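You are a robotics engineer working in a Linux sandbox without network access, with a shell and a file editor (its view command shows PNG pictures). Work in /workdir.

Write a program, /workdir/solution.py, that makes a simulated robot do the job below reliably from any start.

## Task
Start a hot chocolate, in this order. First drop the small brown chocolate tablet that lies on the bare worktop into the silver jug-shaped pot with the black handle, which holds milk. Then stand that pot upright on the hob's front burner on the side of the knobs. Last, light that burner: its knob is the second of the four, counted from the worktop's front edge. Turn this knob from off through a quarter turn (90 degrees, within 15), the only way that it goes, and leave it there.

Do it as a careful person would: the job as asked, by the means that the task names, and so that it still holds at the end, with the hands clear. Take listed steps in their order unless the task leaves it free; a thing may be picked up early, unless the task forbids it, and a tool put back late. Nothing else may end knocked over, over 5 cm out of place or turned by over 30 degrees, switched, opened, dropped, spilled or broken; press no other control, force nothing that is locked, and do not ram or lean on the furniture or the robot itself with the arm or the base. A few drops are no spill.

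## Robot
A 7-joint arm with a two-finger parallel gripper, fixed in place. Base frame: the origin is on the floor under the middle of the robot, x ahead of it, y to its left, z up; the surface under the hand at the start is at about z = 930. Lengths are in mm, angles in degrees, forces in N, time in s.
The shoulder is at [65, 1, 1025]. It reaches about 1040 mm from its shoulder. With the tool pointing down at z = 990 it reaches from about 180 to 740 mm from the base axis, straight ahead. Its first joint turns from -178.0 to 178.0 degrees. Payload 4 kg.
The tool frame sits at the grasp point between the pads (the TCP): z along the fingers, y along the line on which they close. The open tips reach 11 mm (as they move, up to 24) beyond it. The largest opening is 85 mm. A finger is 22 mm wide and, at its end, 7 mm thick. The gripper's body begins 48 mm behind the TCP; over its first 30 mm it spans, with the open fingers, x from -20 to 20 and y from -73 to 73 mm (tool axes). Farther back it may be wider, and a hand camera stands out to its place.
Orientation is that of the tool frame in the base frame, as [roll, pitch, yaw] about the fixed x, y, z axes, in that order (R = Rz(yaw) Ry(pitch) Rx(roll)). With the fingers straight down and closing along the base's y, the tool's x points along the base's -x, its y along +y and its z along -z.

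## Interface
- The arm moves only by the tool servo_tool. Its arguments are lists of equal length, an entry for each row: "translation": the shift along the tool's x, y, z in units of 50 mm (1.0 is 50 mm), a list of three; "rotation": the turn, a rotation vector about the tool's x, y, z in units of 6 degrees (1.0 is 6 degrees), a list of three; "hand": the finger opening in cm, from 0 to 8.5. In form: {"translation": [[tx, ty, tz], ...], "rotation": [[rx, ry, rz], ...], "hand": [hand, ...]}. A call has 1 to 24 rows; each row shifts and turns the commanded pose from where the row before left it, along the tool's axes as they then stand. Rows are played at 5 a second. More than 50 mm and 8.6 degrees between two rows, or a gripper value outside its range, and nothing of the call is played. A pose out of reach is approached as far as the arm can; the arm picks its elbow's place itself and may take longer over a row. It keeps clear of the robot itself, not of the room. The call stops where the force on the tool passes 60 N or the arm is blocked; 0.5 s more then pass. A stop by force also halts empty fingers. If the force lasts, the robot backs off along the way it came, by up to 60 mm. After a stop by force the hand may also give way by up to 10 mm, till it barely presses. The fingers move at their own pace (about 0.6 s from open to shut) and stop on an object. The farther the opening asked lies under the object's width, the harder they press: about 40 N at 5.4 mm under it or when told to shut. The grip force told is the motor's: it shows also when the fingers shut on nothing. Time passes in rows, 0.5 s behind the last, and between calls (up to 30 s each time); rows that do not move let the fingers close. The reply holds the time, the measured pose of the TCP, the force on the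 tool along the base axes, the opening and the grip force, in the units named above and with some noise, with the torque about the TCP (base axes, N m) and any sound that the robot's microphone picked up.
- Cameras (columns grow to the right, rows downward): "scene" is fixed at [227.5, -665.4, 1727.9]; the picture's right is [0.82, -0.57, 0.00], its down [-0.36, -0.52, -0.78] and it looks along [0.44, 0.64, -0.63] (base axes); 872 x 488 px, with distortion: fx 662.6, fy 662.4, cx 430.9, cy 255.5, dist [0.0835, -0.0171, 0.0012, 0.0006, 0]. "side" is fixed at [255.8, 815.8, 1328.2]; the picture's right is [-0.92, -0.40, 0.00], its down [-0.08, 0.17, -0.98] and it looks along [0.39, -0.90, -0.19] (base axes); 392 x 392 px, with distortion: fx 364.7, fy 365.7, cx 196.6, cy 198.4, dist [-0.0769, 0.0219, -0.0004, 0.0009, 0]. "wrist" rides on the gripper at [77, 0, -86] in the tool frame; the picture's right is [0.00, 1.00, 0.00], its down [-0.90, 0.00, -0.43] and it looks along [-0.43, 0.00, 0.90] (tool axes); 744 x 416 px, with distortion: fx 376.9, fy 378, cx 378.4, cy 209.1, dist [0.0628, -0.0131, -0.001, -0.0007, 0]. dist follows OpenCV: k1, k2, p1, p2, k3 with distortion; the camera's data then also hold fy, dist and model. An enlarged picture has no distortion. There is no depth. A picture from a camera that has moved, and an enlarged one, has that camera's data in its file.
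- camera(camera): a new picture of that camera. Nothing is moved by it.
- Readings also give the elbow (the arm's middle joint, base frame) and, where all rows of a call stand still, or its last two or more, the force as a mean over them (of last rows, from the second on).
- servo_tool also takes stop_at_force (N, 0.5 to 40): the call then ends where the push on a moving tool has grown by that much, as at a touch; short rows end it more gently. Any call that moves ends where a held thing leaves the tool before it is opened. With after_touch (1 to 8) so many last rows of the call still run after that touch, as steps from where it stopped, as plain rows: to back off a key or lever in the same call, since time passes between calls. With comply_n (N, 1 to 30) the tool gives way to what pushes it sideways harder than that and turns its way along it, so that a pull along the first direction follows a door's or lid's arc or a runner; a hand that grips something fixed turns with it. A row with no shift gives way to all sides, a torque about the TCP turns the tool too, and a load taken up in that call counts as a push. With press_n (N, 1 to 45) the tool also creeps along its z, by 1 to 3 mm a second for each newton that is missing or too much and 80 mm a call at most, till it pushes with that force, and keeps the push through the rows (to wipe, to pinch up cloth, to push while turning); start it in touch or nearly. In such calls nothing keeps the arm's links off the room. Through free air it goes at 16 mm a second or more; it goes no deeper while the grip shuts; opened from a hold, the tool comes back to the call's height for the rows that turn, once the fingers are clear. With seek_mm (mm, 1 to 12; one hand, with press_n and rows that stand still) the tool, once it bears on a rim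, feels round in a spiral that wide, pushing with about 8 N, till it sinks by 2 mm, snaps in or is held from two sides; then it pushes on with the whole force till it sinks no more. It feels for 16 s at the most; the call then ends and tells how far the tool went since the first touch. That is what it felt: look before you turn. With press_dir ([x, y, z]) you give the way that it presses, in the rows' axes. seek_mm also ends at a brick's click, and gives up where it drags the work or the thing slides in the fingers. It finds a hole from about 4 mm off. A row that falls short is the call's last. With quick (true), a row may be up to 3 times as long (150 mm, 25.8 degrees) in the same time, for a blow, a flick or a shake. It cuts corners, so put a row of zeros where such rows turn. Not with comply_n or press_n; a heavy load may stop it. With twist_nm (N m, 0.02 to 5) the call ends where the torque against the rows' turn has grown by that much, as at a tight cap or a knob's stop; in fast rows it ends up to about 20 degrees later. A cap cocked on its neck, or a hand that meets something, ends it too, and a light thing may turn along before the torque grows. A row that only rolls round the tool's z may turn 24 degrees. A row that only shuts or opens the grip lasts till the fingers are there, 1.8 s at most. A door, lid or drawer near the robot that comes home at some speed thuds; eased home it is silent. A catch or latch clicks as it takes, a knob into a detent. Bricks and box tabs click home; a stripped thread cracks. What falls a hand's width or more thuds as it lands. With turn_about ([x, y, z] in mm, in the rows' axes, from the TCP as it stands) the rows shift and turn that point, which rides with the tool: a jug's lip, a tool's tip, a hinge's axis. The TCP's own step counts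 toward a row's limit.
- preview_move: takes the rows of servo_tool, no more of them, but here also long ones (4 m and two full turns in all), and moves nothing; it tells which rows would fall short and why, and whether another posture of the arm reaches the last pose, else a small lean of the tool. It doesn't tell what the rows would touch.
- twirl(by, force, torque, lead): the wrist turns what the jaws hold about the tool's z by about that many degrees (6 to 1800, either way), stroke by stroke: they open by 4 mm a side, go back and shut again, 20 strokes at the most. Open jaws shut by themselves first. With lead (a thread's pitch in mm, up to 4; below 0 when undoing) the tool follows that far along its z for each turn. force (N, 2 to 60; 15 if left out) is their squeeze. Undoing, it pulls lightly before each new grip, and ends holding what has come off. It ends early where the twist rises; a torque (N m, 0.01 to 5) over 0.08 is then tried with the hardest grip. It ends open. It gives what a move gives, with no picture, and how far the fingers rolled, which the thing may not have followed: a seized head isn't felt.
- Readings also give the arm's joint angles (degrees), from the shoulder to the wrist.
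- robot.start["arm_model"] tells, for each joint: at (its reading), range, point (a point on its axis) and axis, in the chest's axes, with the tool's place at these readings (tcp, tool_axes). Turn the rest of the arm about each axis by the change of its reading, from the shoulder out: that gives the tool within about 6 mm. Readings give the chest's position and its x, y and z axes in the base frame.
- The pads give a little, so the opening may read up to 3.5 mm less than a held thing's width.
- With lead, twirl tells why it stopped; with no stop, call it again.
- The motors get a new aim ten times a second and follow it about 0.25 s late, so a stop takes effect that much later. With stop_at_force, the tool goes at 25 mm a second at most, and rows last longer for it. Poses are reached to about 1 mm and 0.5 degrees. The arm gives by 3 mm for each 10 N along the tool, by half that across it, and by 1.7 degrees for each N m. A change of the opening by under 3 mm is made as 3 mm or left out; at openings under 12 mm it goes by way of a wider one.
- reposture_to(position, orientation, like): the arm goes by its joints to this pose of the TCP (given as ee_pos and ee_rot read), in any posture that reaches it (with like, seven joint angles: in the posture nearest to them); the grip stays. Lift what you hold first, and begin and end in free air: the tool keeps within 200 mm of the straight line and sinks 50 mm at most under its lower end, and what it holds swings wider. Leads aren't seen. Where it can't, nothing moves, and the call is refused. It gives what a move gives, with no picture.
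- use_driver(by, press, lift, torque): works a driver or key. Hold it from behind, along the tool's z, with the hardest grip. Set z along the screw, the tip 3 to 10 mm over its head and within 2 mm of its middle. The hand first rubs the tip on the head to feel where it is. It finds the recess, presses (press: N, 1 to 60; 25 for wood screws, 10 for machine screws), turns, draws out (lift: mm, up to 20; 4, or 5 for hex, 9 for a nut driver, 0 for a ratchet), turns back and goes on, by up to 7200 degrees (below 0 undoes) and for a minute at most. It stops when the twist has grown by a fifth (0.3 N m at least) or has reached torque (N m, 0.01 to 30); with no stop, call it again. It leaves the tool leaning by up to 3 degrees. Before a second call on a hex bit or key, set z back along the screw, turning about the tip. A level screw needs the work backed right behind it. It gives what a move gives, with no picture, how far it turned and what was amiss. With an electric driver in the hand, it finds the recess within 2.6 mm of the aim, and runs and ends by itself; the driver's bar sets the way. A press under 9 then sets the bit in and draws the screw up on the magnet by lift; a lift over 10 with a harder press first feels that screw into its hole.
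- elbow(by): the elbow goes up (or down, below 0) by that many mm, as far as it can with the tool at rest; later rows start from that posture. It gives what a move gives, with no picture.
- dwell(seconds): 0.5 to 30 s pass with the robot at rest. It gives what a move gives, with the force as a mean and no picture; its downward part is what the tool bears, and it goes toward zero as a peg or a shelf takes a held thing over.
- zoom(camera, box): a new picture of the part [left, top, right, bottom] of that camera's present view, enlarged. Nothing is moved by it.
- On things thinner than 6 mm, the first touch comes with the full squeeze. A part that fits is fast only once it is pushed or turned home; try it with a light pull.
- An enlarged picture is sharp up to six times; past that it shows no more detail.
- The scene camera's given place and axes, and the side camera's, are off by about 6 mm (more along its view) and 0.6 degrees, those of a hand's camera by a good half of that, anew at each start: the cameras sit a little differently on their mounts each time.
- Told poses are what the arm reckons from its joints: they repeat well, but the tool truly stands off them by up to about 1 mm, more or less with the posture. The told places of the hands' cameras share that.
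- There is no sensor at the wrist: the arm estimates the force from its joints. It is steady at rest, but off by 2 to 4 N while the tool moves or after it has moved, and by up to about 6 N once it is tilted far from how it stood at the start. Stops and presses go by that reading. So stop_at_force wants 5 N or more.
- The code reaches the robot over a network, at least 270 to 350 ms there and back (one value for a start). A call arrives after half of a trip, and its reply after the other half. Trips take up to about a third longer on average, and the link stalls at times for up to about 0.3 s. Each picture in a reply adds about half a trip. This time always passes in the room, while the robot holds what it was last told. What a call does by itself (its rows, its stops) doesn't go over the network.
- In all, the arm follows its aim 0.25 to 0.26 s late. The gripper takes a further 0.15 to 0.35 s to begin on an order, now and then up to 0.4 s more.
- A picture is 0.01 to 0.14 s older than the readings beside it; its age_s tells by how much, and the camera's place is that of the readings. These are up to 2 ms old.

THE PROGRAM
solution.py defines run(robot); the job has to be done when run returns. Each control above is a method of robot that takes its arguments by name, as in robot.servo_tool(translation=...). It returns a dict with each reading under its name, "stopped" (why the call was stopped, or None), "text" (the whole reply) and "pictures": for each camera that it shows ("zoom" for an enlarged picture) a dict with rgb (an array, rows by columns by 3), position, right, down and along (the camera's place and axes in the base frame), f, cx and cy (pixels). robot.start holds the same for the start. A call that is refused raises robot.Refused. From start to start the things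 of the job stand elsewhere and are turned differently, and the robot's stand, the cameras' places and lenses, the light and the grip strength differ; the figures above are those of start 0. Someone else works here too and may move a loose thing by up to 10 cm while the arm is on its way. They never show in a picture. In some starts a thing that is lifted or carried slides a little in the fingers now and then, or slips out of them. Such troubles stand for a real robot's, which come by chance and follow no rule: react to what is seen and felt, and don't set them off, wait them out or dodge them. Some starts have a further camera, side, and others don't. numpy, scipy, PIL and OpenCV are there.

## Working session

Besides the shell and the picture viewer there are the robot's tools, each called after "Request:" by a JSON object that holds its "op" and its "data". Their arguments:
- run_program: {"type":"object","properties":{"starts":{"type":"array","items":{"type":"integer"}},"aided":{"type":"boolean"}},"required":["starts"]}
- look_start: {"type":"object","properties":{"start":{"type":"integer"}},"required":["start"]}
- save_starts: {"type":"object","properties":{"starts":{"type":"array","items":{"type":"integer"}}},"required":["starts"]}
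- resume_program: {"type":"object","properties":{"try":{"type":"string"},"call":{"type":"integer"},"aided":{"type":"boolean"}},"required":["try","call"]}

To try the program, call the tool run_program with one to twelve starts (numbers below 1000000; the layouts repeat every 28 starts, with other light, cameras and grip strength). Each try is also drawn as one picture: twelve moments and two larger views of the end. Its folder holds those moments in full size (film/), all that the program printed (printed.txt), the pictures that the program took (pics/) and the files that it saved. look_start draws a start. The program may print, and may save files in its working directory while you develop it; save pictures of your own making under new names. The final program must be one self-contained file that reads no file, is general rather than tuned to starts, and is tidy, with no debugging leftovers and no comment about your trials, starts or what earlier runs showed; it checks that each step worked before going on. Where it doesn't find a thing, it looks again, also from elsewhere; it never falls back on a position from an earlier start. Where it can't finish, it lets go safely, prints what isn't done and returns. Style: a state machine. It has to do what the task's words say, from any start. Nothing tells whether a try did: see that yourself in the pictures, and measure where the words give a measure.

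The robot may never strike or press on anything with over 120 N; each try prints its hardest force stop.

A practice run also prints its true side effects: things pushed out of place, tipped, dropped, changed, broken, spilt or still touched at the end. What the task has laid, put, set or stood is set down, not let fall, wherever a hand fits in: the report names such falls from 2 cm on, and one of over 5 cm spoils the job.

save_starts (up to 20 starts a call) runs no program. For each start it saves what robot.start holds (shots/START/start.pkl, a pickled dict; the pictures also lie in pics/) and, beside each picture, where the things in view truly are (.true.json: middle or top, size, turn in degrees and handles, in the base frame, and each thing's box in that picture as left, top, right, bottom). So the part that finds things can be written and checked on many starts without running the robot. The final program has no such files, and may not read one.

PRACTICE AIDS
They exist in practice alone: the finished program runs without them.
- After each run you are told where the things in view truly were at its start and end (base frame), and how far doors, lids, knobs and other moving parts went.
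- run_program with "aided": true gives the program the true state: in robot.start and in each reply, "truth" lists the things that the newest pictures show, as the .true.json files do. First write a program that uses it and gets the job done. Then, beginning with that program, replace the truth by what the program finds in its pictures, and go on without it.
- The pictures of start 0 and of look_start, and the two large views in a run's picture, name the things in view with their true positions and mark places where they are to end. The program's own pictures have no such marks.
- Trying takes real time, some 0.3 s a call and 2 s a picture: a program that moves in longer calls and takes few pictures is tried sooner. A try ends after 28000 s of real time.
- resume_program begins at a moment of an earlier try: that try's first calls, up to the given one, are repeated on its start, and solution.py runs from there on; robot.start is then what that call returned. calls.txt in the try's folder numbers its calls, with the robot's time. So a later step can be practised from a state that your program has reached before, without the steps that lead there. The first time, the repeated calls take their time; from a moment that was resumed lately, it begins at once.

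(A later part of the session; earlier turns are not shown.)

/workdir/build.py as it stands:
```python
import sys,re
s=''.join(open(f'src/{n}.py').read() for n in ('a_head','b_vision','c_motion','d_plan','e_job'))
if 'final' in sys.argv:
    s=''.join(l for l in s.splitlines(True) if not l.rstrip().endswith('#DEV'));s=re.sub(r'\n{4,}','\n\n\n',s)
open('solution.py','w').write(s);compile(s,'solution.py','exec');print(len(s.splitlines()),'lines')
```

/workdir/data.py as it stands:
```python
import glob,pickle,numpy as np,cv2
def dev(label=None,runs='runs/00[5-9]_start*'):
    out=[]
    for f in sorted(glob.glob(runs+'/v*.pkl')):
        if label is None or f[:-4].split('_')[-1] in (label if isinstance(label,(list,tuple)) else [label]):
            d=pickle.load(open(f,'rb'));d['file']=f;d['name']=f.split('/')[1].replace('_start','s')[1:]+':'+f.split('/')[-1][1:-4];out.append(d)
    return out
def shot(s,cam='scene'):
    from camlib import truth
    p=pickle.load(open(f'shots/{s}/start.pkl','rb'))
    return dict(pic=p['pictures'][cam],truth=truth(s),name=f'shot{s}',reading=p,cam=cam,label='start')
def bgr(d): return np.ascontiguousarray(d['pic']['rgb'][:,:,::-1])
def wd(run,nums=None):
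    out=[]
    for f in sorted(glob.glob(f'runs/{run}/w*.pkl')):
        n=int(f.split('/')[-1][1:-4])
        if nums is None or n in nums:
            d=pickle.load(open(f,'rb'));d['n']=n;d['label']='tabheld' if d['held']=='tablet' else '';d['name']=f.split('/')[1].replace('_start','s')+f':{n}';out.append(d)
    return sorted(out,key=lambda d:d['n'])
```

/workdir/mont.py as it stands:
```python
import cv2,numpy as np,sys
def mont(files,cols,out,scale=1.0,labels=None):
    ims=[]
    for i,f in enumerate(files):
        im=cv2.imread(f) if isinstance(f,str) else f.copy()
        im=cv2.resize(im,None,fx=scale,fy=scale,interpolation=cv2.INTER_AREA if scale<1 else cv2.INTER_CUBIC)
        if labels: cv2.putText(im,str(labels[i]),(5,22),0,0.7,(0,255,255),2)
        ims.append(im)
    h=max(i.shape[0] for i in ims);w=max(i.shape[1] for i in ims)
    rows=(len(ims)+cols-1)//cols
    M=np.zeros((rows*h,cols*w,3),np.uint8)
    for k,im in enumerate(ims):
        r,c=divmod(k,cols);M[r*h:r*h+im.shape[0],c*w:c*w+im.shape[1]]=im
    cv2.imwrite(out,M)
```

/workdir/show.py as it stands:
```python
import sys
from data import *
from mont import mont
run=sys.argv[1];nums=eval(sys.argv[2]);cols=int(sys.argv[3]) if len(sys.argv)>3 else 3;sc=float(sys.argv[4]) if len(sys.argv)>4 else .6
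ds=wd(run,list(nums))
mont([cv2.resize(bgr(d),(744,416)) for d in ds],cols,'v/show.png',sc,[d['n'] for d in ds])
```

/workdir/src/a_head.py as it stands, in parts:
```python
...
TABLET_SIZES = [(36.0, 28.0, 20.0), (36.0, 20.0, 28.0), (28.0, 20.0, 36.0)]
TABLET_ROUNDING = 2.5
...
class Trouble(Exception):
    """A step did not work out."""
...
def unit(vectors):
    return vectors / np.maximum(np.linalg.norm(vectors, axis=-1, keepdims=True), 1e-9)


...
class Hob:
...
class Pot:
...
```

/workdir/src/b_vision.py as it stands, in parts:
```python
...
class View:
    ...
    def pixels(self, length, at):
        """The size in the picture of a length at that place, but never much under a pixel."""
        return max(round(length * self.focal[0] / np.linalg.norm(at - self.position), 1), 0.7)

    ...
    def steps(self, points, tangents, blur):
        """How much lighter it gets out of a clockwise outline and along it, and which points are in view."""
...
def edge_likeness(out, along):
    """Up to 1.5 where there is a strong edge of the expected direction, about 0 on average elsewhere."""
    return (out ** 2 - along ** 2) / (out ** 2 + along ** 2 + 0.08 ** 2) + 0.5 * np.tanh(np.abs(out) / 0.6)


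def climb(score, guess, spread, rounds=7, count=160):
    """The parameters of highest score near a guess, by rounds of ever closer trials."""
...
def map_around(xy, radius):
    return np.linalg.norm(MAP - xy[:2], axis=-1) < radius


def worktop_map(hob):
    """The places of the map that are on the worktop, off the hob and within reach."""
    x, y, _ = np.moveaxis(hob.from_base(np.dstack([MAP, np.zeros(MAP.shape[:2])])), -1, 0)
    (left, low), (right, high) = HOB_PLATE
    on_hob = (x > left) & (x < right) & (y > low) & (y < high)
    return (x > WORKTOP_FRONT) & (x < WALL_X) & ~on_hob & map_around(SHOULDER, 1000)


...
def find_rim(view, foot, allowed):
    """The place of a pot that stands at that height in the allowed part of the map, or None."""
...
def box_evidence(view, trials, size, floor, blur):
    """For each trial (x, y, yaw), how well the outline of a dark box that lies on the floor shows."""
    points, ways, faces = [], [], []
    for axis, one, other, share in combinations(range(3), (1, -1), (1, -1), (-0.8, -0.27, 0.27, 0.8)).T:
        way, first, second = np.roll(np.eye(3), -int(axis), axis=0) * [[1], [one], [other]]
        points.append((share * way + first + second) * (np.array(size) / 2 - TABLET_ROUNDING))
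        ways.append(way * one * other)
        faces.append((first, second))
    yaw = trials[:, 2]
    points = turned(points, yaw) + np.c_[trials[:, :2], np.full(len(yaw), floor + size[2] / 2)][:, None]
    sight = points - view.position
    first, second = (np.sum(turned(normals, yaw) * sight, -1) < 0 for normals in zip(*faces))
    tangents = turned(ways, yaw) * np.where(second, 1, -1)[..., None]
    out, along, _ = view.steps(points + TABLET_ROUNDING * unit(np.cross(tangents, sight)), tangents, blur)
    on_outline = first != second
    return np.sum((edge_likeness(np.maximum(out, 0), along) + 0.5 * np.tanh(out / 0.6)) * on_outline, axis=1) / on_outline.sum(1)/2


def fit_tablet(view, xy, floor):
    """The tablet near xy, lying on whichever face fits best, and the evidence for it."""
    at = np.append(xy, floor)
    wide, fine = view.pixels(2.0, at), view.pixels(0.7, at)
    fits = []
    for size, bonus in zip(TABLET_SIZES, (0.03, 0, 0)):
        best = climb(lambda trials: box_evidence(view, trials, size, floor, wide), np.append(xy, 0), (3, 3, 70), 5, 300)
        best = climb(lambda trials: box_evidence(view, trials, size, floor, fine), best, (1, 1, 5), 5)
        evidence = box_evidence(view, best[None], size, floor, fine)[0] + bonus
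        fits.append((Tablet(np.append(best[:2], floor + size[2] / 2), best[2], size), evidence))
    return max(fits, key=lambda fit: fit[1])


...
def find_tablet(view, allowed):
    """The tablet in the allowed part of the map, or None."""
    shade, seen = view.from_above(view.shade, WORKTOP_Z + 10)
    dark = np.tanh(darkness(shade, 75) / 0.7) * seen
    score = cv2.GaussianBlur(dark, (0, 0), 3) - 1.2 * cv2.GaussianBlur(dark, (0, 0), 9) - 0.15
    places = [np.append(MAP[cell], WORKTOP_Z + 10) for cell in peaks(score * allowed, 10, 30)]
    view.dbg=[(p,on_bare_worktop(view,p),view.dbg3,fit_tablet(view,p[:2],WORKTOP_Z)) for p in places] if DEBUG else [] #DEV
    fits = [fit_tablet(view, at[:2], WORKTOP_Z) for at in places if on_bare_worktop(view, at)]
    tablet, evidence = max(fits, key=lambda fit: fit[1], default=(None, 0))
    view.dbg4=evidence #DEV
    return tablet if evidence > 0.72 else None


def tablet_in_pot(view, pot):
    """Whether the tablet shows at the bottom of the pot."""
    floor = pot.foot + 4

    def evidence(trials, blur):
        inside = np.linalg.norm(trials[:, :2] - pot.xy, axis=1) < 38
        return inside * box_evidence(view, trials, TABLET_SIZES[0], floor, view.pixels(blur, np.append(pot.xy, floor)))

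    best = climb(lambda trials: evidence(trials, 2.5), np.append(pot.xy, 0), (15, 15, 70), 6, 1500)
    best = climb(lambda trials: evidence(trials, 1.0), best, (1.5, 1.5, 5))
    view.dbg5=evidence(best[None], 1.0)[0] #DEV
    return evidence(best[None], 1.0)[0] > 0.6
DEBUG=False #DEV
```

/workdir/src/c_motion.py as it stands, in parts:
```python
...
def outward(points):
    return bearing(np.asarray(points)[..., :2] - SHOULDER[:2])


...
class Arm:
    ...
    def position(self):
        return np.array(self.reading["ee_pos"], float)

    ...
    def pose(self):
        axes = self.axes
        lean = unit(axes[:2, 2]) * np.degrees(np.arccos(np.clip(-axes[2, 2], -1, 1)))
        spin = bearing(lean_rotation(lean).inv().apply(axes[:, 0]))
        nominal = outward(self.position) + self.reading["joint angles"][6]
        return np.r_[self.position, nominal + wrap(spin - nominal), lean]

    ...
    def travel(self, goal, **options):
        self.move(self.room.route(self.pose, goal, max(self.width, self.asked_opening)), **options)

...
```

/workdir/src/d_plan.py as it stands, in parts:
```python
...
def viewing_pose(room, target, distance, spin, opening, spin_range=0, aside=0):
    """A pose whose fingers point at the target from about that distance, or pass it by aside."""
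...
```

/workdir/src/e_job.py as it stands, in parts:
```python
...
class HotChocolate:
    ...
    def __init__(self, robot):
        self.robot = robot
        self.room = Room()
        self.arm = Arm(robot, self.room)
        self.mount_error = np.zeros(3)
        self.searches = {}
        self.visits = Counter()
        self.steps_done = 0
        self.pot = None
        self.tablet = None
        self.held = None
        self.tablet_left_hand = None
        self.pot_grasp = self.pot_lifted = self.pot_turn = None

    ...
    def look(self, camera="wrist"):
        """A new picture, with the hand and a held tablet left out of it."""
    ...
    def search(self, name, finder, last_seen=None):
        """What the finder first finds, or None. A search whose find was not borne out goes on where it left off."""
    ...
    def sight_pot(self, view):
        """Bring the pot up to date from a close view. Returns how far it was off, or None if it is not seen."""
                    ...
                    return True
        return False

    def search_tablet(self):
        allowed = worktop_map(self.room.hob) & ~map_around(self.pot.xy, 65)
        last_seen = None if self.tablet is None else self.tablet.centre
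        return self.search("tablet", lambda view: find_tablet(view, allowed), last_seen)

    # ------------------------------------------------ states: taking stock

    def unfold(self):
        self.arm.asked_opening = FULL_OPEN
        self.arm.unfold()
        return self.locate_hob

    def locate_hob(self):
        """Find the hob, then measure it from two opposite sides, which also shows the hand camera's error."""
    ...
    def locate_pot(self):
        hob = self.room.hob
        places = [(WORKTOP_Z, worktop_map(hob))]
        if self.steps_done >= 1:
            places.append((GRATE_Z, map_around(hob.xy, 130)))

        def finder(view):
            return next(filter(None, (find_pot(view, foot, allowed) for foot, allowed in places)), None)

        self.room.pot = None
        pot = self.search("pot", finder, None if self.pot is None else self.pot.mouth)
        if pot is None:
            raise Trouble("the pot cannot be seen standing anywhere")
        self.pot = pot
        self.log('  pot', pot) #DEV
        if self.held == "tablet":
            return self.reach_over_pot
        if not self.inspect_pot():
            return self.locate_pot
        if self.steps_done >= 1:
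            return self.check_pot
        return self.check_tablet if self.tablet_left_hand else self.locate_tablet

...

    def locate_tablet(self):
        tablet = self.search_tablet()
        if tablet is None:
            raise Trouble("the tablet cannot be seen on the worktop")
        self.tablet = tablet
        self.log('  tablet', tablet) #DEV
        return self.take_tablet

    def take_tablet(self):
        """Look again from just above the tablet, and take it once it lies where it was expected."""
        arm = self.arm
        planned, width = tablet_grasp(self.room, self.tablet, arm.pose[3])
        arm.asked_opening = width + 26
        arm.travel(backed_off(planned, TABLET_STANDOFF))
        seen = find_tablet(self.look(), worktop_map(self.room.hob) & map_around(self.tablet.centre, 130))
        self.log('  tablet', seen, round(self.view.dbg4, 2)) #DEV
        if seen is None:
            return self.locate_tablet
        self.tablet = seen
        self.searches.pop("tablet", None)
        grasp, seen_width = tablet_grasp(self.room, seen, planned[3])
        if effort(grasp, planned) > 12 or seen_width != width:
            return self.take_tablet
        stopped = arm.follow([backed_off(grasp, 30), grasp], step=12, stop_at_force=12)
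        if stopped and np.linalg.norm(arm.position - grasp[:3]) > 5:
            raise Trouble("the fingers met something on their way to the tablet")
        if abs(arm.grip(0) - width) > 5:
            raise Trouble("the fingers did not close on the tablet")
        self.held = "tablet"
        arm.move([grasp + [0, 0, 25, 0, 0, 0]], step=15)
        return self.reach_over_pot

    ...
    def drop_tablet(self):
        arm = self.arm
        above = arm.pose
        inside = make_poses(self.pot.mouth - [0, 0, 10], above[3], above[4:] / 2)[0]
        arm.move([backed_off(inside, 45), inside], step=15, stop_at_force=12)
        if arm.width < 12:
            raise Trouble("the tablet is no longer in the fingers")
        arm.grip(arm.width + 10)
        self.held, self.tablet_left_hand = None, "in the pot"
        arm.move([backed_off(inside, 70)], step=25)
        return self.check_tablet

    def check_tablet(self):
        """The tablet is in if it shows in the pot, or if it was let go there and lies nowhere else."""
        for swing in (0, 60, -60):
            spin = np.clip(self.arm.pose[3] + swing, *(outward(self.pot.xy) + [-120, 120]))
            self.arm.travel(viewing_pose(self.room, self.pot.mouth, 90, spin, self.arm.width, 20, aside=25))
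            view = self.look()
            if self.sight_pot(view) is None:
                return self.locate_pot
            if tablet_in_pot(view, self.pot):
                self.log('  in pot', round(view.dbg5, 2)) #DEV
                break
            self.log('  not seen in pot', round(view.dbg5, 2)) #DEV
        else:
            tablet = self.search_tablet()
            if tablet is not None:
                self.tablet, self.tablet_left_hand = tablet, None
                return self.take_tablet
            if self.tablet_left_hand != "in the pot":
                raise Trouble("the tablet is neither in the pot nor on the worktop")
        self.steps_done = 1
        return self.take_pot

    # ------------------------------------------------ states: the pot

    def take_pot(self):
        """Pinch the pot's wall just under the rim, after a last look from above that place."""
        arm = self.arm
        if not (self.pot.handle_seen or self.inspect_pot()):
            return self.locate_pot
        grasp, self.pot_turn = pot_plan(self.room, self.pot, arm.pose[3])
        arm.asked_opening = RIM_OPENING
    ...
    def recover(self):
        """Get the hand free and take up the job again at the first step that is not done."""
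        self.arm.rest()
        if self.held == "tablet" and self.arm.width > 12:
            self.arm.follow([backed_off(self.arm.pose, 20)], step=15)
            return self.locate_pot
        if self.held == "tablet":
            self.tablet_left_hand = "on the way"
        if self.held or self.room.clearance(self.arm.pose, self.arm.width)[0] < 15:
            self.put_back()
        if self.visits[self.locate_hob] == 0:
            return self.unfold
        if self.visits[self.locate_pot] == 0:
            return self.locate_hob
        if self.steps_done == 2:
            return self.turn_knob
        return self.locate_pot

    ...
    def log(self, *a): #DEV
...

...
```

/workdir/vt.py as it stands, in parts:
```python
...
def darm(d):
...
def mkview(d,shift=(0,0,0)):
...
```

View /workdir/v/show.png

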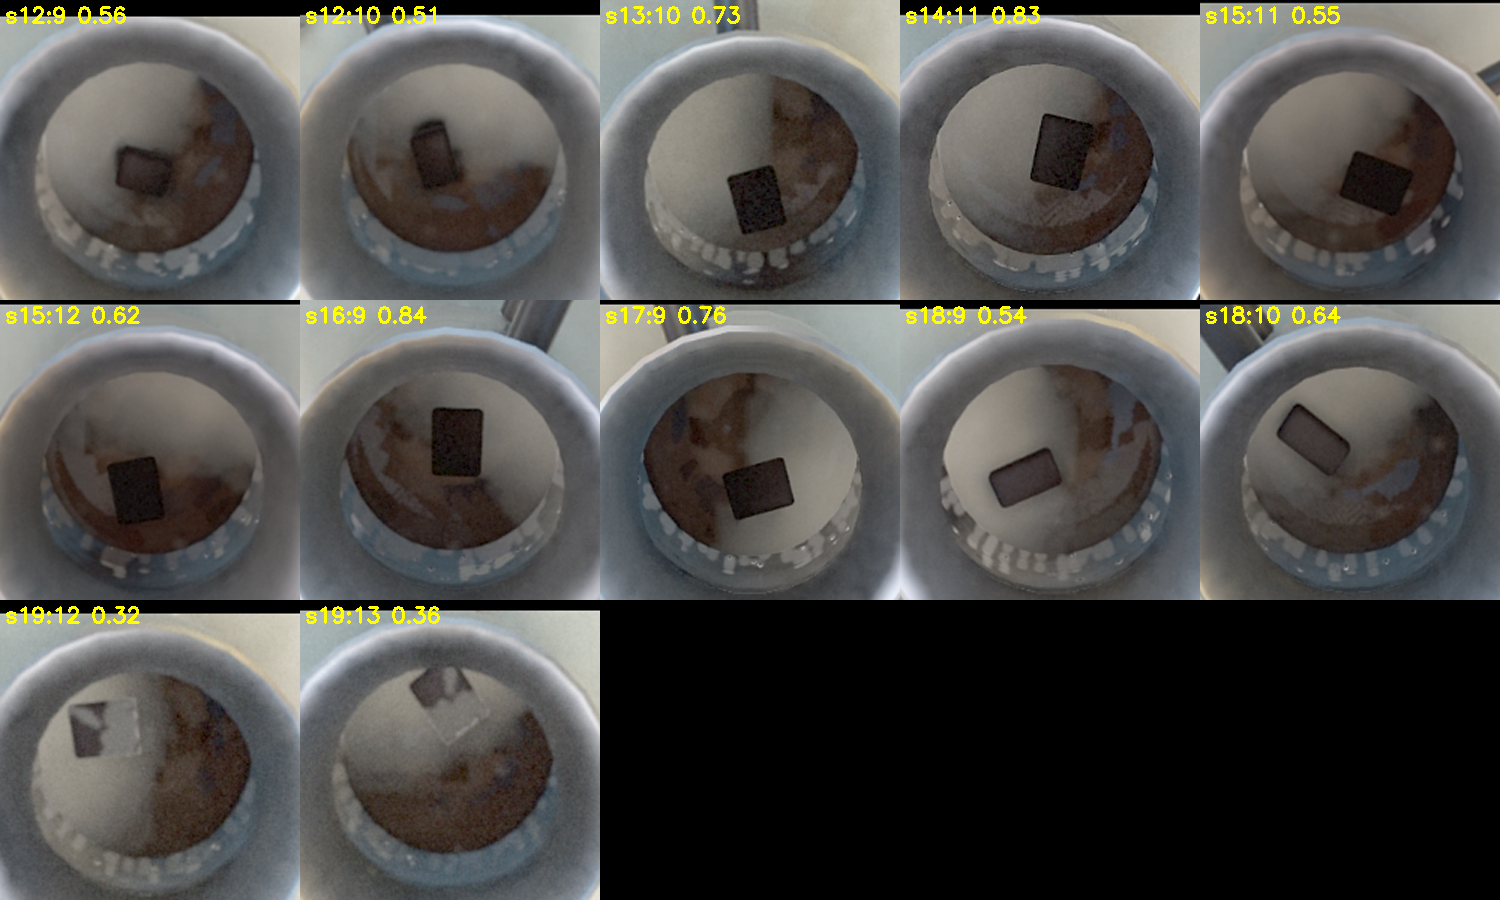

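```bash
cd /workdir && cat > t21.py <<'E'
from vt import *
def tip(view,pot,off):
    view.shade=np.log(view.rgb.mean(2)+off);view.gradients={}
    floor = pot.foot + 4;out=[]
    for size in TABLET_SIZES:
        def evidence(trials, blur):
            inside = np.linalg.norm(trials[:, :2] - pot.xy, axis=1) < 38
            return inside * box_evidence(view, trials, size, floor, view.pixels(blur, np.append(pot.xy, floor)))
        best = climb(lambda trials: evidence(trials, 2.5), np.append(pot.xy, 0), (15, 15, 70), 6, 1000)
        best = climb(lambda trials: evidence(trials, 1.0), best, (1.5, 1.5, 5))
        out.append(evidence(best[None],1.0)[0])
    return np.round(out,2).tolist()
for run in sorted(glob.glob('runs/00[78]_*')):
    ds=wd(run[5:]);k=[i for i,d in enumerate(ds) if d['held']=='tablet'][-1]
    for i,d in enumerate(ds[3:k+3],3):
        if d['cam']!='wrist' or abs(d['reading']['grip_width']-40)<1 : continue
        v=mkview(d,d['shift']);a=darm(d)
        if a.position[2]<1150 or abs(a.pose[4:]).max()>8: continue
        xy=find_rim(v,930.,map_around(a.position,80))
        if xy is None: continue
        p=Pot(xy,930.,0)
        print(d['name'],'FULL ' if i>k else 'empty',tip(v,p,12),tip(v,p,3))
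E
python t21.py; python show.py 008_start19 "[6,7,8,9,10]" 3 0.7
```

```text
007s0:5 empty [0.4, 0.32, 0.33] [0.43, 0.54, 0.41]
007s0:6 empty [0.28, 0.33, 0.28] [0.38, 0.4, 0.33]
007s0:7 empty [0.42, 0.42, 0.4] [0.5, 0.52, 0.47]
007s0:10 empty [0.21, 0.23, 0.27] [0.33, 0.28, 0.33]
007s0:11 empty [0.41, 0.35, 0.35] [0.5, 0.43, 0.44]
007s0:12 empty [0.46, 0.46, 0.41] [0.55, 0.54, 0.47]
007s0:22 empty [0.39, 0.33, 0.27] [0.43, 0.32, 0.29]
007s0:23 FULL  [0.59, 0.55, 0.43] [0.74, 0.66, 0.56]
007s0:24 FULL  [0.69, 0.72, 0.55] [0.82, 0.87, 0.59]
007s2:5 empty [0.33, 0.23, 0.26] [0.39, 0.3, 0.32]
007s2:6 empty [0.45, 0.5, 0.47] [0.5, 0.55, 0.52]
007s2:7 empty [0.47, 0.47, 0.21] [0.47, 0.52, 0.32]
007s2:11 empty [0.33, 0.35, 0.5] [0.39, 0.43, 0.55]
007s2:12 FULL  [0.84, 0.62, 0.53] [0.93, 0.69, 0.56]
007s6:5 empty [0.3, 0.29, 0.3] [0.27, 0.36, 0.36]
007s6:8 empty [0.4, 0.38, 0.35] [0.43, 0.4, 0.34]
007s6:9 FULL  [0.85, 0.49, 0.76] [0.92, 0.53, 0.86]
008s12:5 empty [0.36, 0.36, 0.47] [0.39, 0.45, 0.52]
008s12:8 empty [0.38, 0.3, 0.4] [0.38, 0.33, 0.43]
008s12:9 FULL  [0.56, 0.63, 0.66] [0.63, 0.72, 0.77]
008s12:10 FULL  [0.51, 0.65, 0.69] [0.59, 0.73, 0.79]
008s13:5 empty [0.54, 0.42, 0.43] [0.61, 0.52, 0.49]
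008s13:9 empty [0.53, 0.43, 0.46] [0.6, 0.46, 0.49]
008s13:10 FULL  [0.73, 0.5, 0.6] [0.82, 0.57, 0.65]
008s14:5 empty [0.46, 0.49, 0.46] [0.49, 0.54, 0.5]
008s14:6 empty [0.34, 0.41, 0.4] [0.41, 0.5, 0.47]
008s14:10 empty [0.44, 0.4, 0.39] [0.47, 0.43, 0.4]
008s14:11 FULL  [0.83, 0.45, 0.58] [0.93, 0.52, 0.67]
008s15:6 empty [0.36, 0.37, 0.43] [0.4, 0.41, 0.47]
008s15:10 empty [0.46, 0.42, 0.48] [0.5, 0.44, 0.52]
008s15:11 FULL  [0.55, 0.52, 0.56] [0.71, 0.66, 0.62]
008s15:12 FULL  [0.62, 0.44, 0.51] [0.79, 0.56, 0.66]
008s16:5 empty [0.41, 0.4, 0.47] [0.45, 0.44, 0.52]
008s16:8 empty [0.32, 0.33, 0.31] [0.35, 0.38, 0.34]
008s16:9 FULL  [0.84, 0.52, 0.64] [0.92, 0.58, 0.72]
008s17:5 empty [0.36, 0.33, 0.32] [0.38, 0.45, 0.39]
008s17:8 empty [0.49, 0.38, 0.46] [0.55, 0.46, 0.54]
008s17:9 FULL  [0.76, 0.85, 0.63] [0.84, 0.93, 0.67]
008s18:5 empty [0.48, 0.47, 0.46] [0.52, 0.45, 0.5]
008s18:8 empty [0.4, 0.35, 0.43] [0.43, 0.39, 0.38]
008s18:9 FULL  [0.54, 0.84, 0.47] [0.58, 0.89, 0.51]
008s18:10 FULL  [0.64, 0.84, 0.5] [0.68, 0.9, 0.54]
008s19:5 empty [0.49, 0.47, 0.42] [0.52, 0.54, 0.46]
008s19:11 empty [0.42, 0.44, 0.41] [0.48, 0.5, 0.51]
008s19:12 FULL  [0.47, 0.38, 0.46] [0.38, 0.48, 0.52]
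008s19:13 FULL  [0.34, 0.42, 0.5] [0.37, 0.44, 0.51]
```

View /workdir/v/show.png

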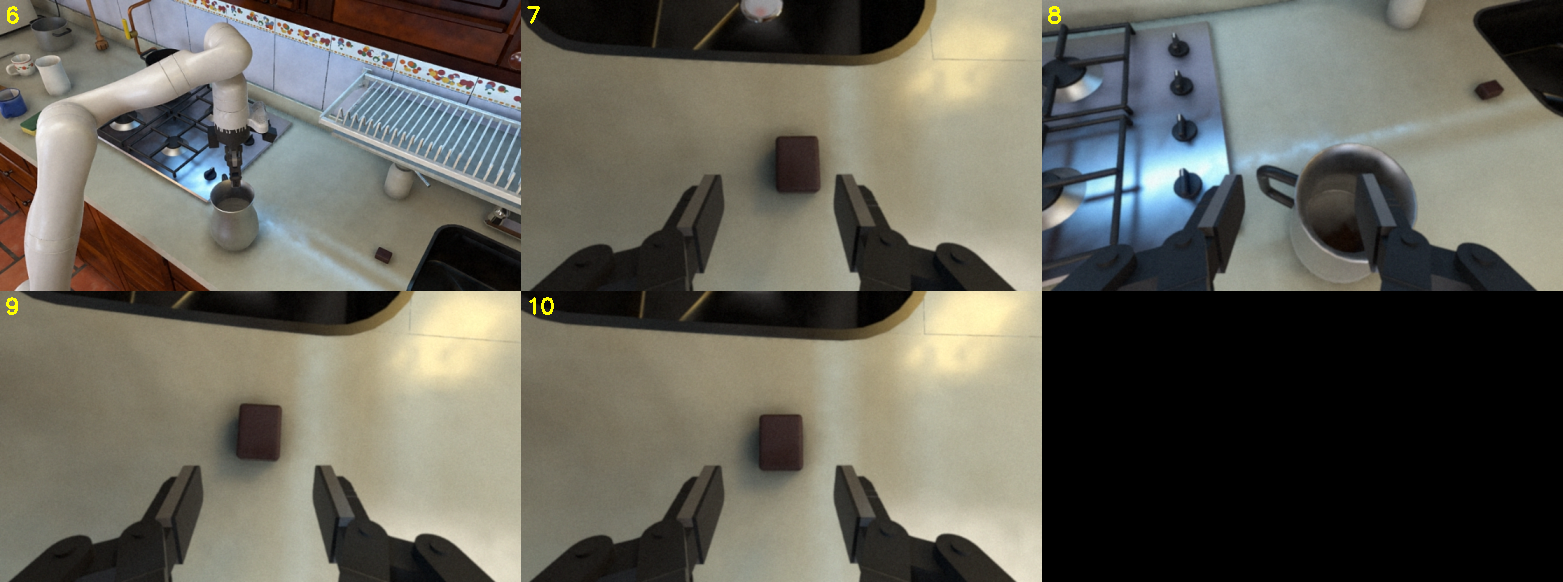

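```bash
cd /workdir && cat > ed.py <<'E'
def sub(f,a,b,n=1):
    f='src/'+f+'.py';s=open(f).read();assert s.count(a)==n,(f,a,s.count(a));open(f,'w').write(s.replace(a,b))
def cut(f,a,b,new):
    f='src/'+f+'.py';s=open(f).read();i=s.index(a);j=s.index(b,i);open(f,'w').write(s[:i]+new+s[j:])
E
python - <<'E'
from ed import *
cut('b_vision','    out, along, _ = view.steps(points + TABLET_ROUNDING','def fit_tablet','''    out, along, seen = view.steps(points + TABLET_ROUNDING * unit(np.cross(tangents, sight)), tangents, blur)
    on_outline = first != second
    likeness = edge_likeness(np.maximum(out, 0), along) / 2 + np.tanh(out / 0.6) / 4
    return np.sum(likeness * on_outline, 1) / np.maximum(np.sum(seen & on_outline, 1), 0.8 * on_outline.sum(1))


''')
cut('b_vision','def tablet_in_pot','DEBUG=False','''def tablet_in_pot(view, pot):
    """Whether the tablet shows at the bottom of the pot, on any of its faces."""
    bottom = np.append(pot.xy, pot.foot + 4)
    view.dbg5 = 0 #DEV
    for size in TABLET_SIZES:
        def evidence(trials, blur=1.0):
            inside = np.linalg.norm(trials[:, :2] - pot.xy, axis=1) < 38
            return inside * box_evidence(view, trials, size, bottom[2], view.pixels(blur, bottom))

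        best = climb(lambda trials: evidence(trials, 2.5), np.append(pot.xy, 0), (15, 15, 70), 6, 1000)
        view.dbg5 = max(view.dbg5, evidence(climb(evidence, best, (1.5, 1.5, 5))[None])[0]) #DEV
        if evidence(climb(evidence, best, (1.5, 1.5, 5))[None])[0] > 0.6:
            return True
    return False
''')
cut('e_job','    def search_tablet','    # ------------------------------------------------ states: taking stock','''    def tablet_shows_in_pot(self):
        """Look straight into the pot, from two sides if need be."""
        ahead = outward(self.pot.xy)
        present = np.clip(self.arm.pose[3], ahead - 110, ahead + 110)
        for spin in (present, present + np.copysign(70, ahead - present)):
            self.arm.travel(viewing_pose(self.room, self.pot.mouth, 90, spin, self.arm.width, 20, aside=25))
            view = self.look()
            if self.sight_pot(view) is None:
                raise Trouble("the pot is not where it was")
            if tablet_in_pot(view, self.pot):
                self.log('  in pot', round(view.dbg5, 2)) #DEV
                return True
            self.log('  not seen in pot', round(view.dbg5, 2)) #DEV
        return False

''')
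cut('e_job','    def locate_tablet','    def take_tablet','''    def locate_tablet(self):
        """Search the worktop. A tablet that has left the hand and lies nowhere on it may be in the pot."""
        allowed = worktop_map(self.room.hob) & ~map_around(self.pot.xy, 65)
        last_seen = None if self.tablet is None else self.tablet.centre
        tablet = self.search("tablet", lambda view: find_tablet(view, allowed), last_seen)
        self.log('  tablet', tablet) #DEV
        if tablet is not None:
            self.tablet = tablet
            return self.take_tablet
        if self.tablet_left == "in the pot" or (self.tablet_left and self.tablet_shows_in_pot()):
            self.steps_done = 1
            return self.take_pot
        raise Trouble("the tablet cannot be seen")

''')
cut('e_job','    def check_tablet','    # ------------------------------------------------ states: the pot','''    def check_tablet(self):
        """The tablet is in if it shows in the pot or was heard to land there."""
        if not (self.tablet_shows_in_pot() or self.heard_landing):
            return self.locate_tablet
        self.steps_done = 1
        return self.take_pot

''')
sub('e_job','''        self.held, self.tablet_left_hand = None, "in the pot"
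''','''        self.held, self.tablet_left = None, "in the pot"
        self.heard_landing = "thud" in arm.reading["text"]
        self.log('  released') #DEV
''')
sub('e_job','''        self.tablet_left_hand = None
''','''        self.tablet_left = None
        self.heard_landing = False
''')
sub('e_job','self.tablet_left_hand = "on the way"','self.tablet_left = "on the way"')
sub('e_job','return self.check_tablet if self.tablet_left_hand else self.locate_tablet','return self.check_tablet if self.tablet_left == "in the pot" else self.locate_tablet')
E
grep -n tablet_left src/e_job.py; python build.py; cat > t22.py <<'E'
from vt import *
import vt
vt.DEBUG=True
for run in sorted(glob.glob('runs/00[78]_*')):
    ds=wd(run[5:]);k=[i for i,d in enumerate(ds) if d['held']=='tablet'][-1]
    import re
    log=open(run+'/log.txt').read()
    m=re.search(r'hob \(Hob\(xy=array\(\[([^\]]*)\]\), yaw=np.float64\(([^)]*)',log);hob=Hob(np.array(eval('['+m.group(1)+']')),float(m.group(2)))
    row=[]
    for i,d in enumerate(ds):
        if i<3 or i==k: continue
        v=mkview(d,d['shift']);t=find_tablet(v,worktop_map(hob))
        e=sorted([f[1] for p,b,_,f in v.dbg if b])[::-1]
        row.append(('' if i<k else '!')+d['cam'][0]+str(d['n'])+':'+','.join('%.2f'%x for x in e))
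    print(run[5:],' '.join(r for r in row if not r.endswith(':')),flush=True)
E
timeout 570 python t22.py
```

```text
26:        self.tablet_left = None
173:        return self.check_tablet if self.tablet_left == "in the pot" else self.locate_tablet
186:        if self.tablet_left == "in the pot" or (self.tablet_left and self.tablet_shows_in_pot()):
230:        self.held, self.tablet_left = None, "in the pot"
364:            self.tablet_left = "on the way"
1272 linesTraceback (most recent call last):
  File "/workdir/t22.py", line 12, in <module>
    v=mkview(d,d['shift']);t=find_tablet(v,worktop_map(hob))
                             ~~~~~~~~~~~^^^^^^^^^^^^^^^^^^^^
  File "<string>", line 478, in find_tablet
AttributeError: 'View' object has no attribute 'dbg3'
```

```bash
cd /workdir && sed -i 's/^vt.DEBUG=True/vt.DEBUG=True;View.dbg3=None/' t22.py && timeout 570 python t22.py
```

```text
007_start0 s4:0.99,0.25 w5:0.44,0.17 w6:0.38 w7:0.46,0.44,0.32,0.29 s8:0.99 s9:0.99,0.45 w10:0.42 w11:0.39 w12:0.48,0.38,0.33 w13:0.44,0.33,0.29,0.13 w14:0.15 w17:0.21,0.17,0.14 w18:0.16,0.13,0.09 s19:0.99,0.47 w20:0.83 w21:0.83 !w23:0.42 !w24:0.44 !w25:0.50,0.33 !w26:0.48,0.30 !w27:0.50 !w28:0.65,0.41,0.41 !w30:0.36 !w31:0.41 !w33:0.59 !w34:0.48,0.43,0.41,0.39,0.24 !w35:0.43,0.37 !s36:0.34 !w39:0.32 !w41:0.46,0.36,0.29,0.15 !w45:0.19,0.17,0.14 !w46:0.16,0.11,0.10 !w48:0.41,0.40,0.18 !w49:0.40 !w51:0.48
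007_start2 s4:0.62,0.48,0.38,0.38,0.32 w5:0.45,0.35,0.31,0.23 w6:0.48,0.47,0.30 w7:0.47,0.20 s8:0.71,0.64,0.53,0.51,0.42,0.40 w9:0.94,0.43,0.39,0.25 w10:0.90 !w13:0.40 !w14:0.34 !w16:0.47
007_start6 s4:0.97,0.32 w5:0.94,0.44,0.19 s6:0.97,0.48,0.35,0.34 w7:0.92 !w10:0.51,0.44 !w13:0.51
008_start12 s4:0.97 w5:0.45,0.41,0.32 s6:0.97 w7:0.87,0.37 !w9:0.40 !w10:0.38 !w11:0.41 !w13:0.42 !w14:0.46,0.35 !w15:0.41,0.21 !w16:0.65,0.48,0.43,0.40 !w17:0.26 !w19:0.33 !w20:0.25 !w22:0.47,0.36,0.21 !w23:0.46 !w25:0.49
008_start13 s4:0.57,0.56,0.54,0.52,0.49,0.49,0.34 w5:0.93,0.55,0.48,0.39,0.17 s6:0.96,0.96,0.60,0.56,0.43,0.36 w7:0.89,0.43,0.36 w8:0.88,0.43,0.37 !w10:0.52 !w11:0.45,0.40 !w14:0.47
008_start14 s4:0.93,0.44 w5:0.47,0.43,0.39,0.35,0.29 w6:0.82,0.45,0.41,0.41,0.38,0.35 s7:0.93,0.52,0.45,0.35 w8:0.92 w9:0.92,0.13 !w12:0.56,0.43 !w13:0.43 !w15:0.43,0.41
008_start15 s4:0.79,0.53,0.53 w5:0.93,0.93,0.54,0.51,0.42,0.21 w6:0.45,0.41 s7:0.97,0.97,0.53,0.52,0.50,0.45 w8:0.86,0.41 w9:0.86 !w11:0.44 !w12:0.47,0.36 !w13:0.36,0.33,0.32 !s14:0.52,0.50,0.44 !w15:0.66 !w16:0.54,0.42,0.33 !w19:0.26
008_start16 s4:0.99,0.44,0.36 w5:0.64,0.46,0.42,0.34,0.21 s6:0.98,0.40,0.37 w7:0.89 !w9:0.89 !w10:0.43,0.41,0.26 !w11:0.36 !w13:0.45
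008_start17 s4:0.96,0.38,0.32 s6:0.96,0.61,0.52,0.46,0.34 w7:0.93,0.51 !w10:0.71,0.52,0.51 !w11:0.33 !w13:0.52
008_start18 s4:0.97,0.36,0.33 w5:0.93,0.48,0.32,0.31 s6:0.97,0.62,0.60,0.43,0.36,0.31 w7:0.89,0.38 !w9:0.41,0.37,0.17 !w10:0.44 !w11:0.58 !w14:0.45
008_start19 s4:0.98 w5:0.46,0.37 s6:0.98,0.42 w7:0.82,0.64,0.50,0.49,0.47,0.41 w8:0.87,0.44,0.32,0.24 w9:0.83,0.49,0.47,0.44,0.39,0.36,0.32 w10:0.83,0.47,0.47,0.35,0.32 !w12:0.52 !w13:0.41 !w14:0.51,0.38 !w16:0.45,0.37,0.36,0.27 !w17:0.37,0.31 !w18:0.30,0.29,0.21 !w19:0.54,0.45,0.42 !w20:0.49,0.44,0.43,0.34,0.29 !w21:0.52 !w22:0.29,0.10 !w23:0.41,0.27 !s24:0.43 !w25:0.57,0.27,0.19 !w26:0.34 !w28:0.45,0.41
```

```bash
cd /workdir && python - <<'E'
from ed import *
sub('b_vision','return tablet if evidence > 0.72 else None','return tablet if evidence > 0.75 else None')
E
python build.py
```

```text
1272 lines
```

Request:
{"op": "run_program", "data": {"starts": [20,21,22,23,24,25,26,27]}}

```text
start 20: the program ran to its end; ended at 136 s after 51 calls; force stops 0; side effects: none; picture: runs/009_start20/film.png
truly, at the start (base frame, mm): chocolate tablet middle [720.0, -392.0, 940.0], turned -5.0 degrees; chocolate pot middle [455.0, -208.0, 1013.0], turned 74.0 degrees; front right burner top [595.0, 205.0, 980.0], turned -180.0 degrees; front right burner knob middle [660.0, 15.0, 951.0], turned to 0.0 degrees (shut 0.0, open 160.0); front left burner knob middle [560.0, 15.0, 951.0], turned to 0.0 degrees (shut 0.0, open 160.0); back right burner knob middle [760.0, 15.0, 951.0], turned to 0.0 degrees (shut 0.0, open 160.0); cutlery top drawer middle [503.0, -192.0, 764.0], slid to 0.0 (shut 0.0, open 340.0); back left burner knob middle [860.0, 15.0, 951.0], turned to 0.0 degrees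 (shut 0.0, open 160.0)
truly, at the end (base frame, mm): chocolate tablet middle [609.0, 201.0, 1002.0], turned 0.0 degrees; chocolate pot middle [617.0, 206.0, 1063.0], turned -178.0 degrees; front right burner top [595.0, 205.0, 980.0], turned -180.0 degrees; front right burner knob middle [660.0, 15.0, 951.0], turned to 88.9 degrees (shut 0.0, open 160.0); front left burner knob middle [560.0, 15.0, 951.0], turned to 0.0 degrees (shut 0.0, open 160.0)
truly, parts that move: front right burner knob turns from 0 (shut) to 160 (open) degrees: 0 at the start, 0 to 88.9 on the way, 88.9 at the end; front left burner knob turns from 0 (shut) to 160 (open) degrees: 0 at the start, 0 to 0 on the way, 0 at the end; back right burner knob turns from 0 (shut) to 160 (open) degrees: 0 at the start, 0 to 0 on the way, 0 at the end; cutlery top drawer slides from 0 (shut) to 340 (open) mm: 0 at the start, 0 to 0 on the way, 0 at the end; back left burner knob turns from 0 (shut) to 160 (open) degrees: 0 at the start, 0 to 0 on the way, 0 at the end; soap pump slides from 0 (shut) to 8 (open) mm: -0 at the start, -0 to -0 on the way, -0 at the end
Done.

start 21: the program ran to its end; ended at 122 s after 48 calls; force stops 0; side effects: none; picture: runs/009_start21/film.png
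truly, at the start (base frame, mm): chocolate tablet middle [498.0, -542.0, 940.0], turned -32.0 degrees; chocolate pot middle [556.0, -186.0, 1013.0], turned -144.0 degrees; front right burner top [695.0, 205.0, 980.0], turned -180.0 degrees; front right burner knob middle [760.0, 15.0, 951.0], turned to 0.0 degrees (shut 0.0, open 160.0); front left burner knob middle [660.0, 15.0, 951.0], turned to 0.0 degrees (shut 0.0, open 160.0); cutlery top drawer middle [603.0, -192.0, 764.0], slid to 0.0 (shut 0.0, open 340.0); back right burner knob middle [860.0, 15.0, 951.0], turned to 0.0 degrees (shut 0.0, open 160.0)
truly, at the end (base frame, mm): chocolate tablet middle [691.0, 203.0, 994.0], turned 19.0 degrees; chocolate pot middle [702.0, 227.0, 1063.0], turned -104.0 degrees; front right burner top [695.0, 205.0, 980.0], turned -180.0 degrees; front right burner knob middle [760.0, 15.0, 951.0], turned to 89.6 degrees (shut 0.0, open 160.0); front left burner knob middle [660.0, 15.0, 951.0], turned to 0.0 degrees (shut 0.0, open 160.0)
truly, parts that move: front right burner knob turns from 0 (shut) to 160 (open) degrees: 0 at the start, 0 to 89.6 on the way, 89.6 at the end; front left burner knob turns from 0 (shut) to 160 (open) degrees: 0 at the start, 0 to 0 on the way, 0 at the end; cutlery top drawer slides from 0 (shut) to 340 (open) mm: 0 at the start, 0 to 0 on the way, 0 at the end; back right burner knob turns from 0 (shut) to 160 (open) degrees: 0 at the start, 0 to 0 on the way, 0 at the end; back left burner knob turns from 0 (shut) to 160 (open) degrees: 0 at the start, 0 to 0 on the way, 0 at the end
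Done.

start 22: the program ran to its end; ended at 123 s after 48 calls; force stops 0; side effects: none; picture: runs/009_start22/film.png
truly, at the start (base frame, mm): chocolate tablet middle [525.0, -472.0, 940.0], turned 82.0 degrees; chocolate pot middle [558.0, -163.0, 1013.0], turned 175.0 degrees; front right burner top [695.0, 255.0, 980.0], turned -180.0 degrees; front right burner knob middle [760.0, 65.0, 951.0], turned to 0.0 degrees (shut 0.0, open 160.0); front left burner knob middle [660.0, 65.0, 951.0], turned to 0.0 degrees (shut 0.0, open 160.0); cutlery top drawer middle [603.0, -142.0, 764.0], slid to 0.0 (shut 0.0, open 340.0)
truly, at the end (base frame, mm): chocolate tablet middle [694.0, 254.0, 994.0], turned 128.0 degrees; chocolate pot middle [712.0, 267.0, 1063.0], turned -140.0 degrees; front right burner top [695.0, 255.0, 980.0], turned -180.0 degrees; front right burner knob middle [760.0, 65.0, 951.0], turned to 90.4 degrees (shut 0.0, open 160.0); front left burner knob middle [660.0, 65.0, 951.0], turned to 0.0 degrees (shut 0.0, open 160.0)
truly, parts that move: front right burner knob turns from 0 (shut) to 160 (open) degrees: 0 at the start, 0 to 90.4 on the way, 90.4 at the end; front left burner knob turns from 0 (shut) to 160 (open) degrees: 0 at the start, 0 to 0 on the way, 0 at the end; cutlery top drawer slides from 0 (shut) to 340 (open) mm: 0 at the start, 0 to 0 on the way, 0 at the end; back right burner knob turns from 0 (shut) to 160 (open) degrees: 0 at the start, 0 to 0 on the way, 0 at the end; back left burner knob turns from 0 (shut) to 160 (open) degrees: 0 at the start, 0 to 0 on the way, 0 at the end; soap pump slides from 0 (shut) to 8 (open) mm: -0 at the start, -0 to -0 on the way, -0 at the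 end
Done.

start 23: the program ran to its end; ended at 123 s after 46 calls; force stops 0; side effects: none; picture: runs/009_start23/film.png
truly, at the start (base frame, mm): chocolate tablet middle [477.0, -493.0, 940.0], turned 15.0 degrees; chocolate pot middle [547.0, -143.0, 1013.0], turned 46.0 degrees; front right burner top [695.0, 205.0, 980.0], turned -180.0 degrees; front right burner knob middle [760.0, 15.0, 951.0], turned to 0.0 degrees (shut 0.0, open 160.0); front left burner knob middle [660.0, 15.0, 951.0], turned to 0.0 degrees (shut 0.0, open 160.0); cutlery top drawer middle [603.0, -192.0, 764.0], slid to 0.0 (shut 0.0, open 340.0); back right burner knob middle [860.0, 15.0, 951.0], turned to 0.0 degrees (shut 0.0, open 160.0)
truly, at the end (base frame, mm): chocolate tablet middle [690.0, 194.0, 994.0], turned 11.0 degrees; chocolate pot middle [680.0, 191.0, 1063.0], turned 42.0 degrees; front right burner top [695.0, 205.0, 980.0], turned -180.0 degrees; front right burner knob middle [760.0, 15.0, 951.0], turned to 88.3 degrees (shut 0.0, open 160.0); front left burner knob middle [660.0, 15.0, 951.0], turned to 0.0 degrees (shut 0.0, open 160.0)
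truly, parts that move: front right burner knob turns from 0 (shut) to 160 (open) degrees: 0 at the start, 0 to 88.3 on the way, 88.3 at the end; front left burner knob turns from 0 (shut) to 160 (open) degrees: 0 at the start, 0 to 0 on the way, 0 at the end; cutlery top drawer slides from 0 (shut) to 340 (open) mm: 0 at the start, 0 to 0 on the way, 0 at the end; back right burner knob turns from 0 (shut) to 160 (open) degrees: 0 at the start, 0 to 0 on the way, 0 at the end; back left burner knob turns from 0 (shut) to 160 (open) degrees: 0 at the start, 0 to 0 on the way, 0 at the end
Done.

start 24: the program ran to its end; ended at 122 s after 46 calls; force stops 0; side effects: none; picture: runs/009_start24/film.png
truly, at the start (base frame, mm): chocolate tablet middle [803.0, -342.0, 940.0], turned -93.0 degrees; chocolate pot middle [490.0, -128.0, 1013.0], turned -133.0 degrees; front right burner top [645.0, 255.0, 980.0], turned -180.0 degrees; front right burner knob middle [710.0, 65.0, 951.0], turned to 0.0 degrees (shut 0.0, open 160.0); front left burner knob middle [610.0, 65.0, 951.0], turned to 0.0 degrees (shut 0.0, open 160.0)
truly, at the end (base frame, mm): chocolate tablet middle [623.0, 246.0, 994.0], turned -67.0 degrees; chocolate pot middle [647.0, 277.0, 1063.0], turned -93.0 degrees; front right burner top [645.0, 255.0, 980.0], turned -180.0 degrees; front right burner knob middle [710.0, 65.0, 951.0], turned to 89.4 degrees (shut 0.0, open 160.0); front left burner knob middle [610.0, 65.0, 951.0], turned to 0.0 degrees (shut 0.0, open 160.0)
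truly, parts that move: front right burner knob turns from 0 (shut) to 160 (open) degrees: 0 at the start, 0 to 89.4 on the way, 89.4 at the end; front left burner knob turns from 0 (shut) to 160 (open) degrees: 0 at the start, 0 to 0 on the way, 0 at the end; back right burner knob turns from 0 (shut) to 160 (open) degrees: 0 at the start, 0 to 0 on the way, 0 at the end; back left burner knob turns from 0 (shut) to 160 (open) degrees: 0 at the start, 0 to 0 on the way, 0 at the end; soap pump slides from 0 (shut) to 8 (open) mm: -0 at the start, -0 to -0 on the way, -0 at the end; kitchen hot tap turns from 0 (shut) to 75 (open) degrees: 0 at the start, 0 to 0 on the way, 0 at the end
Done.

start 25: the program ran to its end; ended at 237 s after 110 calls; force stops 0; side effects: olleta tipped; picture: runs/009_start25/film.png
truly, at the start (base frame, mm): chocolate tablet middle [616.0, -245.0, 940.0], turned -109.0 degrees; chocolate pot middle [473.0, -209.0, 1013.0], turned 119.0 degrees; front right burner top [645.0, 205.0, 980.0], turned -180.0 degrees; front right burner knob middle [710.0, 15.0, 951.0], turned to 0.0 degrees (shut 0.0, open 160.0); front left burner knob middle [610.0, 15.0, 951.0], turned to 0.0 degrees (shut 0.0, open 160.0)
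truly, at the end (base frame, mm): chocolate tablet middle [655.0, 35.0, 961.0], turned -49.0 degrees; chocolate pot middle [686.0, 65.0, 1010.0], turned 172.0 degrees; front right burner top [645.0, 205.0, 980.0], turned -180.0 degrees; front right burner knob middle [710.0, 15.0, 951.0], turned to 4.8 degrees (shut 0.0, open 160.0); front left burner knob middle [610.0, 15.0, 951.0], turned to 0.2 degrees (shut 0.0, open 160.0)
truly, parts that move: front right burner knob turns from 0 (shut) to 160 (open) degrees: 0 at the start, 0 to 4.8 on the way, 4.8 at the end; front left burner knob turns from 0 (shut) to 160 (open) degrees: 0 at the start, 0 to 3.9 on the way, 0.2 at the end; back right burner knob turns from 0 (shut) to 160 (open) degrees: 0 at the start, 0 to 0 on the way, 0 at the end; back left burner knob turns from 0 (shut) to 160 (open) degrees: 0 at the start, 0 to 0 on the way, 0 at the end; cutlery second drawer slides from 0 (shut) to 340 (open) mm: 0 at the start, 0 to 0 on the way, 0 at the end
stand_pot: nothing bears what is held
locate_pot: the pot cannot be seen standing anywhere
locate_pot: the pot cannot be seen standing anywhere
locate_pot: the pot cannot be seen standing anywhere
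Not done: standing the pot on the burner; lighting the burner

start 26: the program ran to its end; ended at 118 s after 46 calls; force stops 0; side effects: none; picture: runs/009_start26/film.png
truly, at the start (base frame, mm): chocolate tablet middle [468.0, -388.0, 940.0], turned -95.0 degrees; chocolate pot middle [512.0, -133.0, 1013.0], turned 171.0 degrees; front right burner top [645.0, 255.0, 980.0], turned -180.0 degrees; front right burner knob middle [710.0, 65.0, 951.0], turned to 0.0 degrees (shut 0.0, open 160.0); front left burner knob middle [610.0, 65.0, 951.0], turned to 0.0 degrees (shut 0.0, open 160.0)
truly, at the end (base frame, mm): chocolate tablet middle [644.0, 259.0, 994.0], turned -48.0 degrees; chocolate pot middle [663.0, 267.0, 1063.0], turned -145.0 degrees; front right burner top [645.0, 255.0, 980.0], turned -180.0 degrees; front right burner knob middle [710.0, 65.0, 951.0], turned to 89.3 degrees (shut 0.0, open 160.0); front left burner knob middle [610.0, 65.0, 951.0], turned to 0.0 degrees (shut 0.0, open 160.0)
truly, parts that move: front right burner knob turns from 0 (shut) to 160 (open) degrees: 0 at the start, 0 to 89.3 on the way, 89.3 at the end; front left burner knob turns from 0 (shut) to 160 (open) degrees: 0 at the start, 0 to 0 on the way, 0 at the end; back right burner knob turns from 0 (shut) to 160 (open) degrees: 0 at the start, 0 to 0 on the way, 0 at the end; back left burner knob turns from 0 (shut) to 160 (open) degrees: 0 at the start, 0 to 0 on the way, 0 at the end
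Done.

start 27: the program ran to its end; ended at 124 s after 48 calls; force stops 0; side effects: none; picture: runs/009_start27/film.png
truly, at the start (base frame, mm): chocolate tablet middle [728.0, -319.0, 940.0], turned -138.0 degrees; chocolate pot middle [455.0, -115.0, 1013.0], turned 152.0 degrees; front right burner top [595.0, 255.0, 980.0], turned -180.0 degrees; front right burner knob middle [660.0, 65.0, 951.0], turned to 0.0 degrees (shut 0.0, open 160.0); front left burner knob middle [560.0, 65.0, 951.0], turned to 0.0 degrees (shut 0.0, open 160.0); back right burner knob middle [760.0, 65.0, 951.0], turned to 0.0 degrees (shut 0.0, open 160.0)
truly, at the end (base frame, mm): chocolate tablet middle [609.0, 239.0, 998.0], turned -149.0 degrees; chocolate pot middle [620.0, 257.0, 1063.0], turned -170.0 degrees; front right burner top [595.0, 255.0, 980.0], turned -180.0 degrees; front right burner knob middle [660.0, 65.0, 951.0], turned to 89.3 degrees (shut 0.0, open 160.0); front left burner knob middle [560.0, 65.0, 951.0], turned to 0.0 degrees (shut 0.0, open 160.0)
truly, parts that move: front right burner knob turns from 0 (shut) to 160 (open) degrees: 0 at the start, 0 to 89.3 on the way, 89.3 at the end; front left burner knob turns from 0 (shut) to 160 (open) degrees: 0 at the start, 0 to 0 on the way, 0 at the end; back right burner knob turns from 0 (shut) to 160 (open) degrees: 0 at the start, 0 to 0 on the way, 0 at the end; back left burner knob turns from 0 (shut) to 160 (open) degrees: 0 at the start, 0 to 0 on the way, 0 at the end; soap pump slides from 0 (shut) to 8 (open) mm: -0 at the start, -0 to -0 on the way, -0 at the end; kitchen hot tap turns from 0 (shut) to 75 (open) degrees: 0 at the start, 0 to 0 on the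 way, 0 at the end
Done.
```

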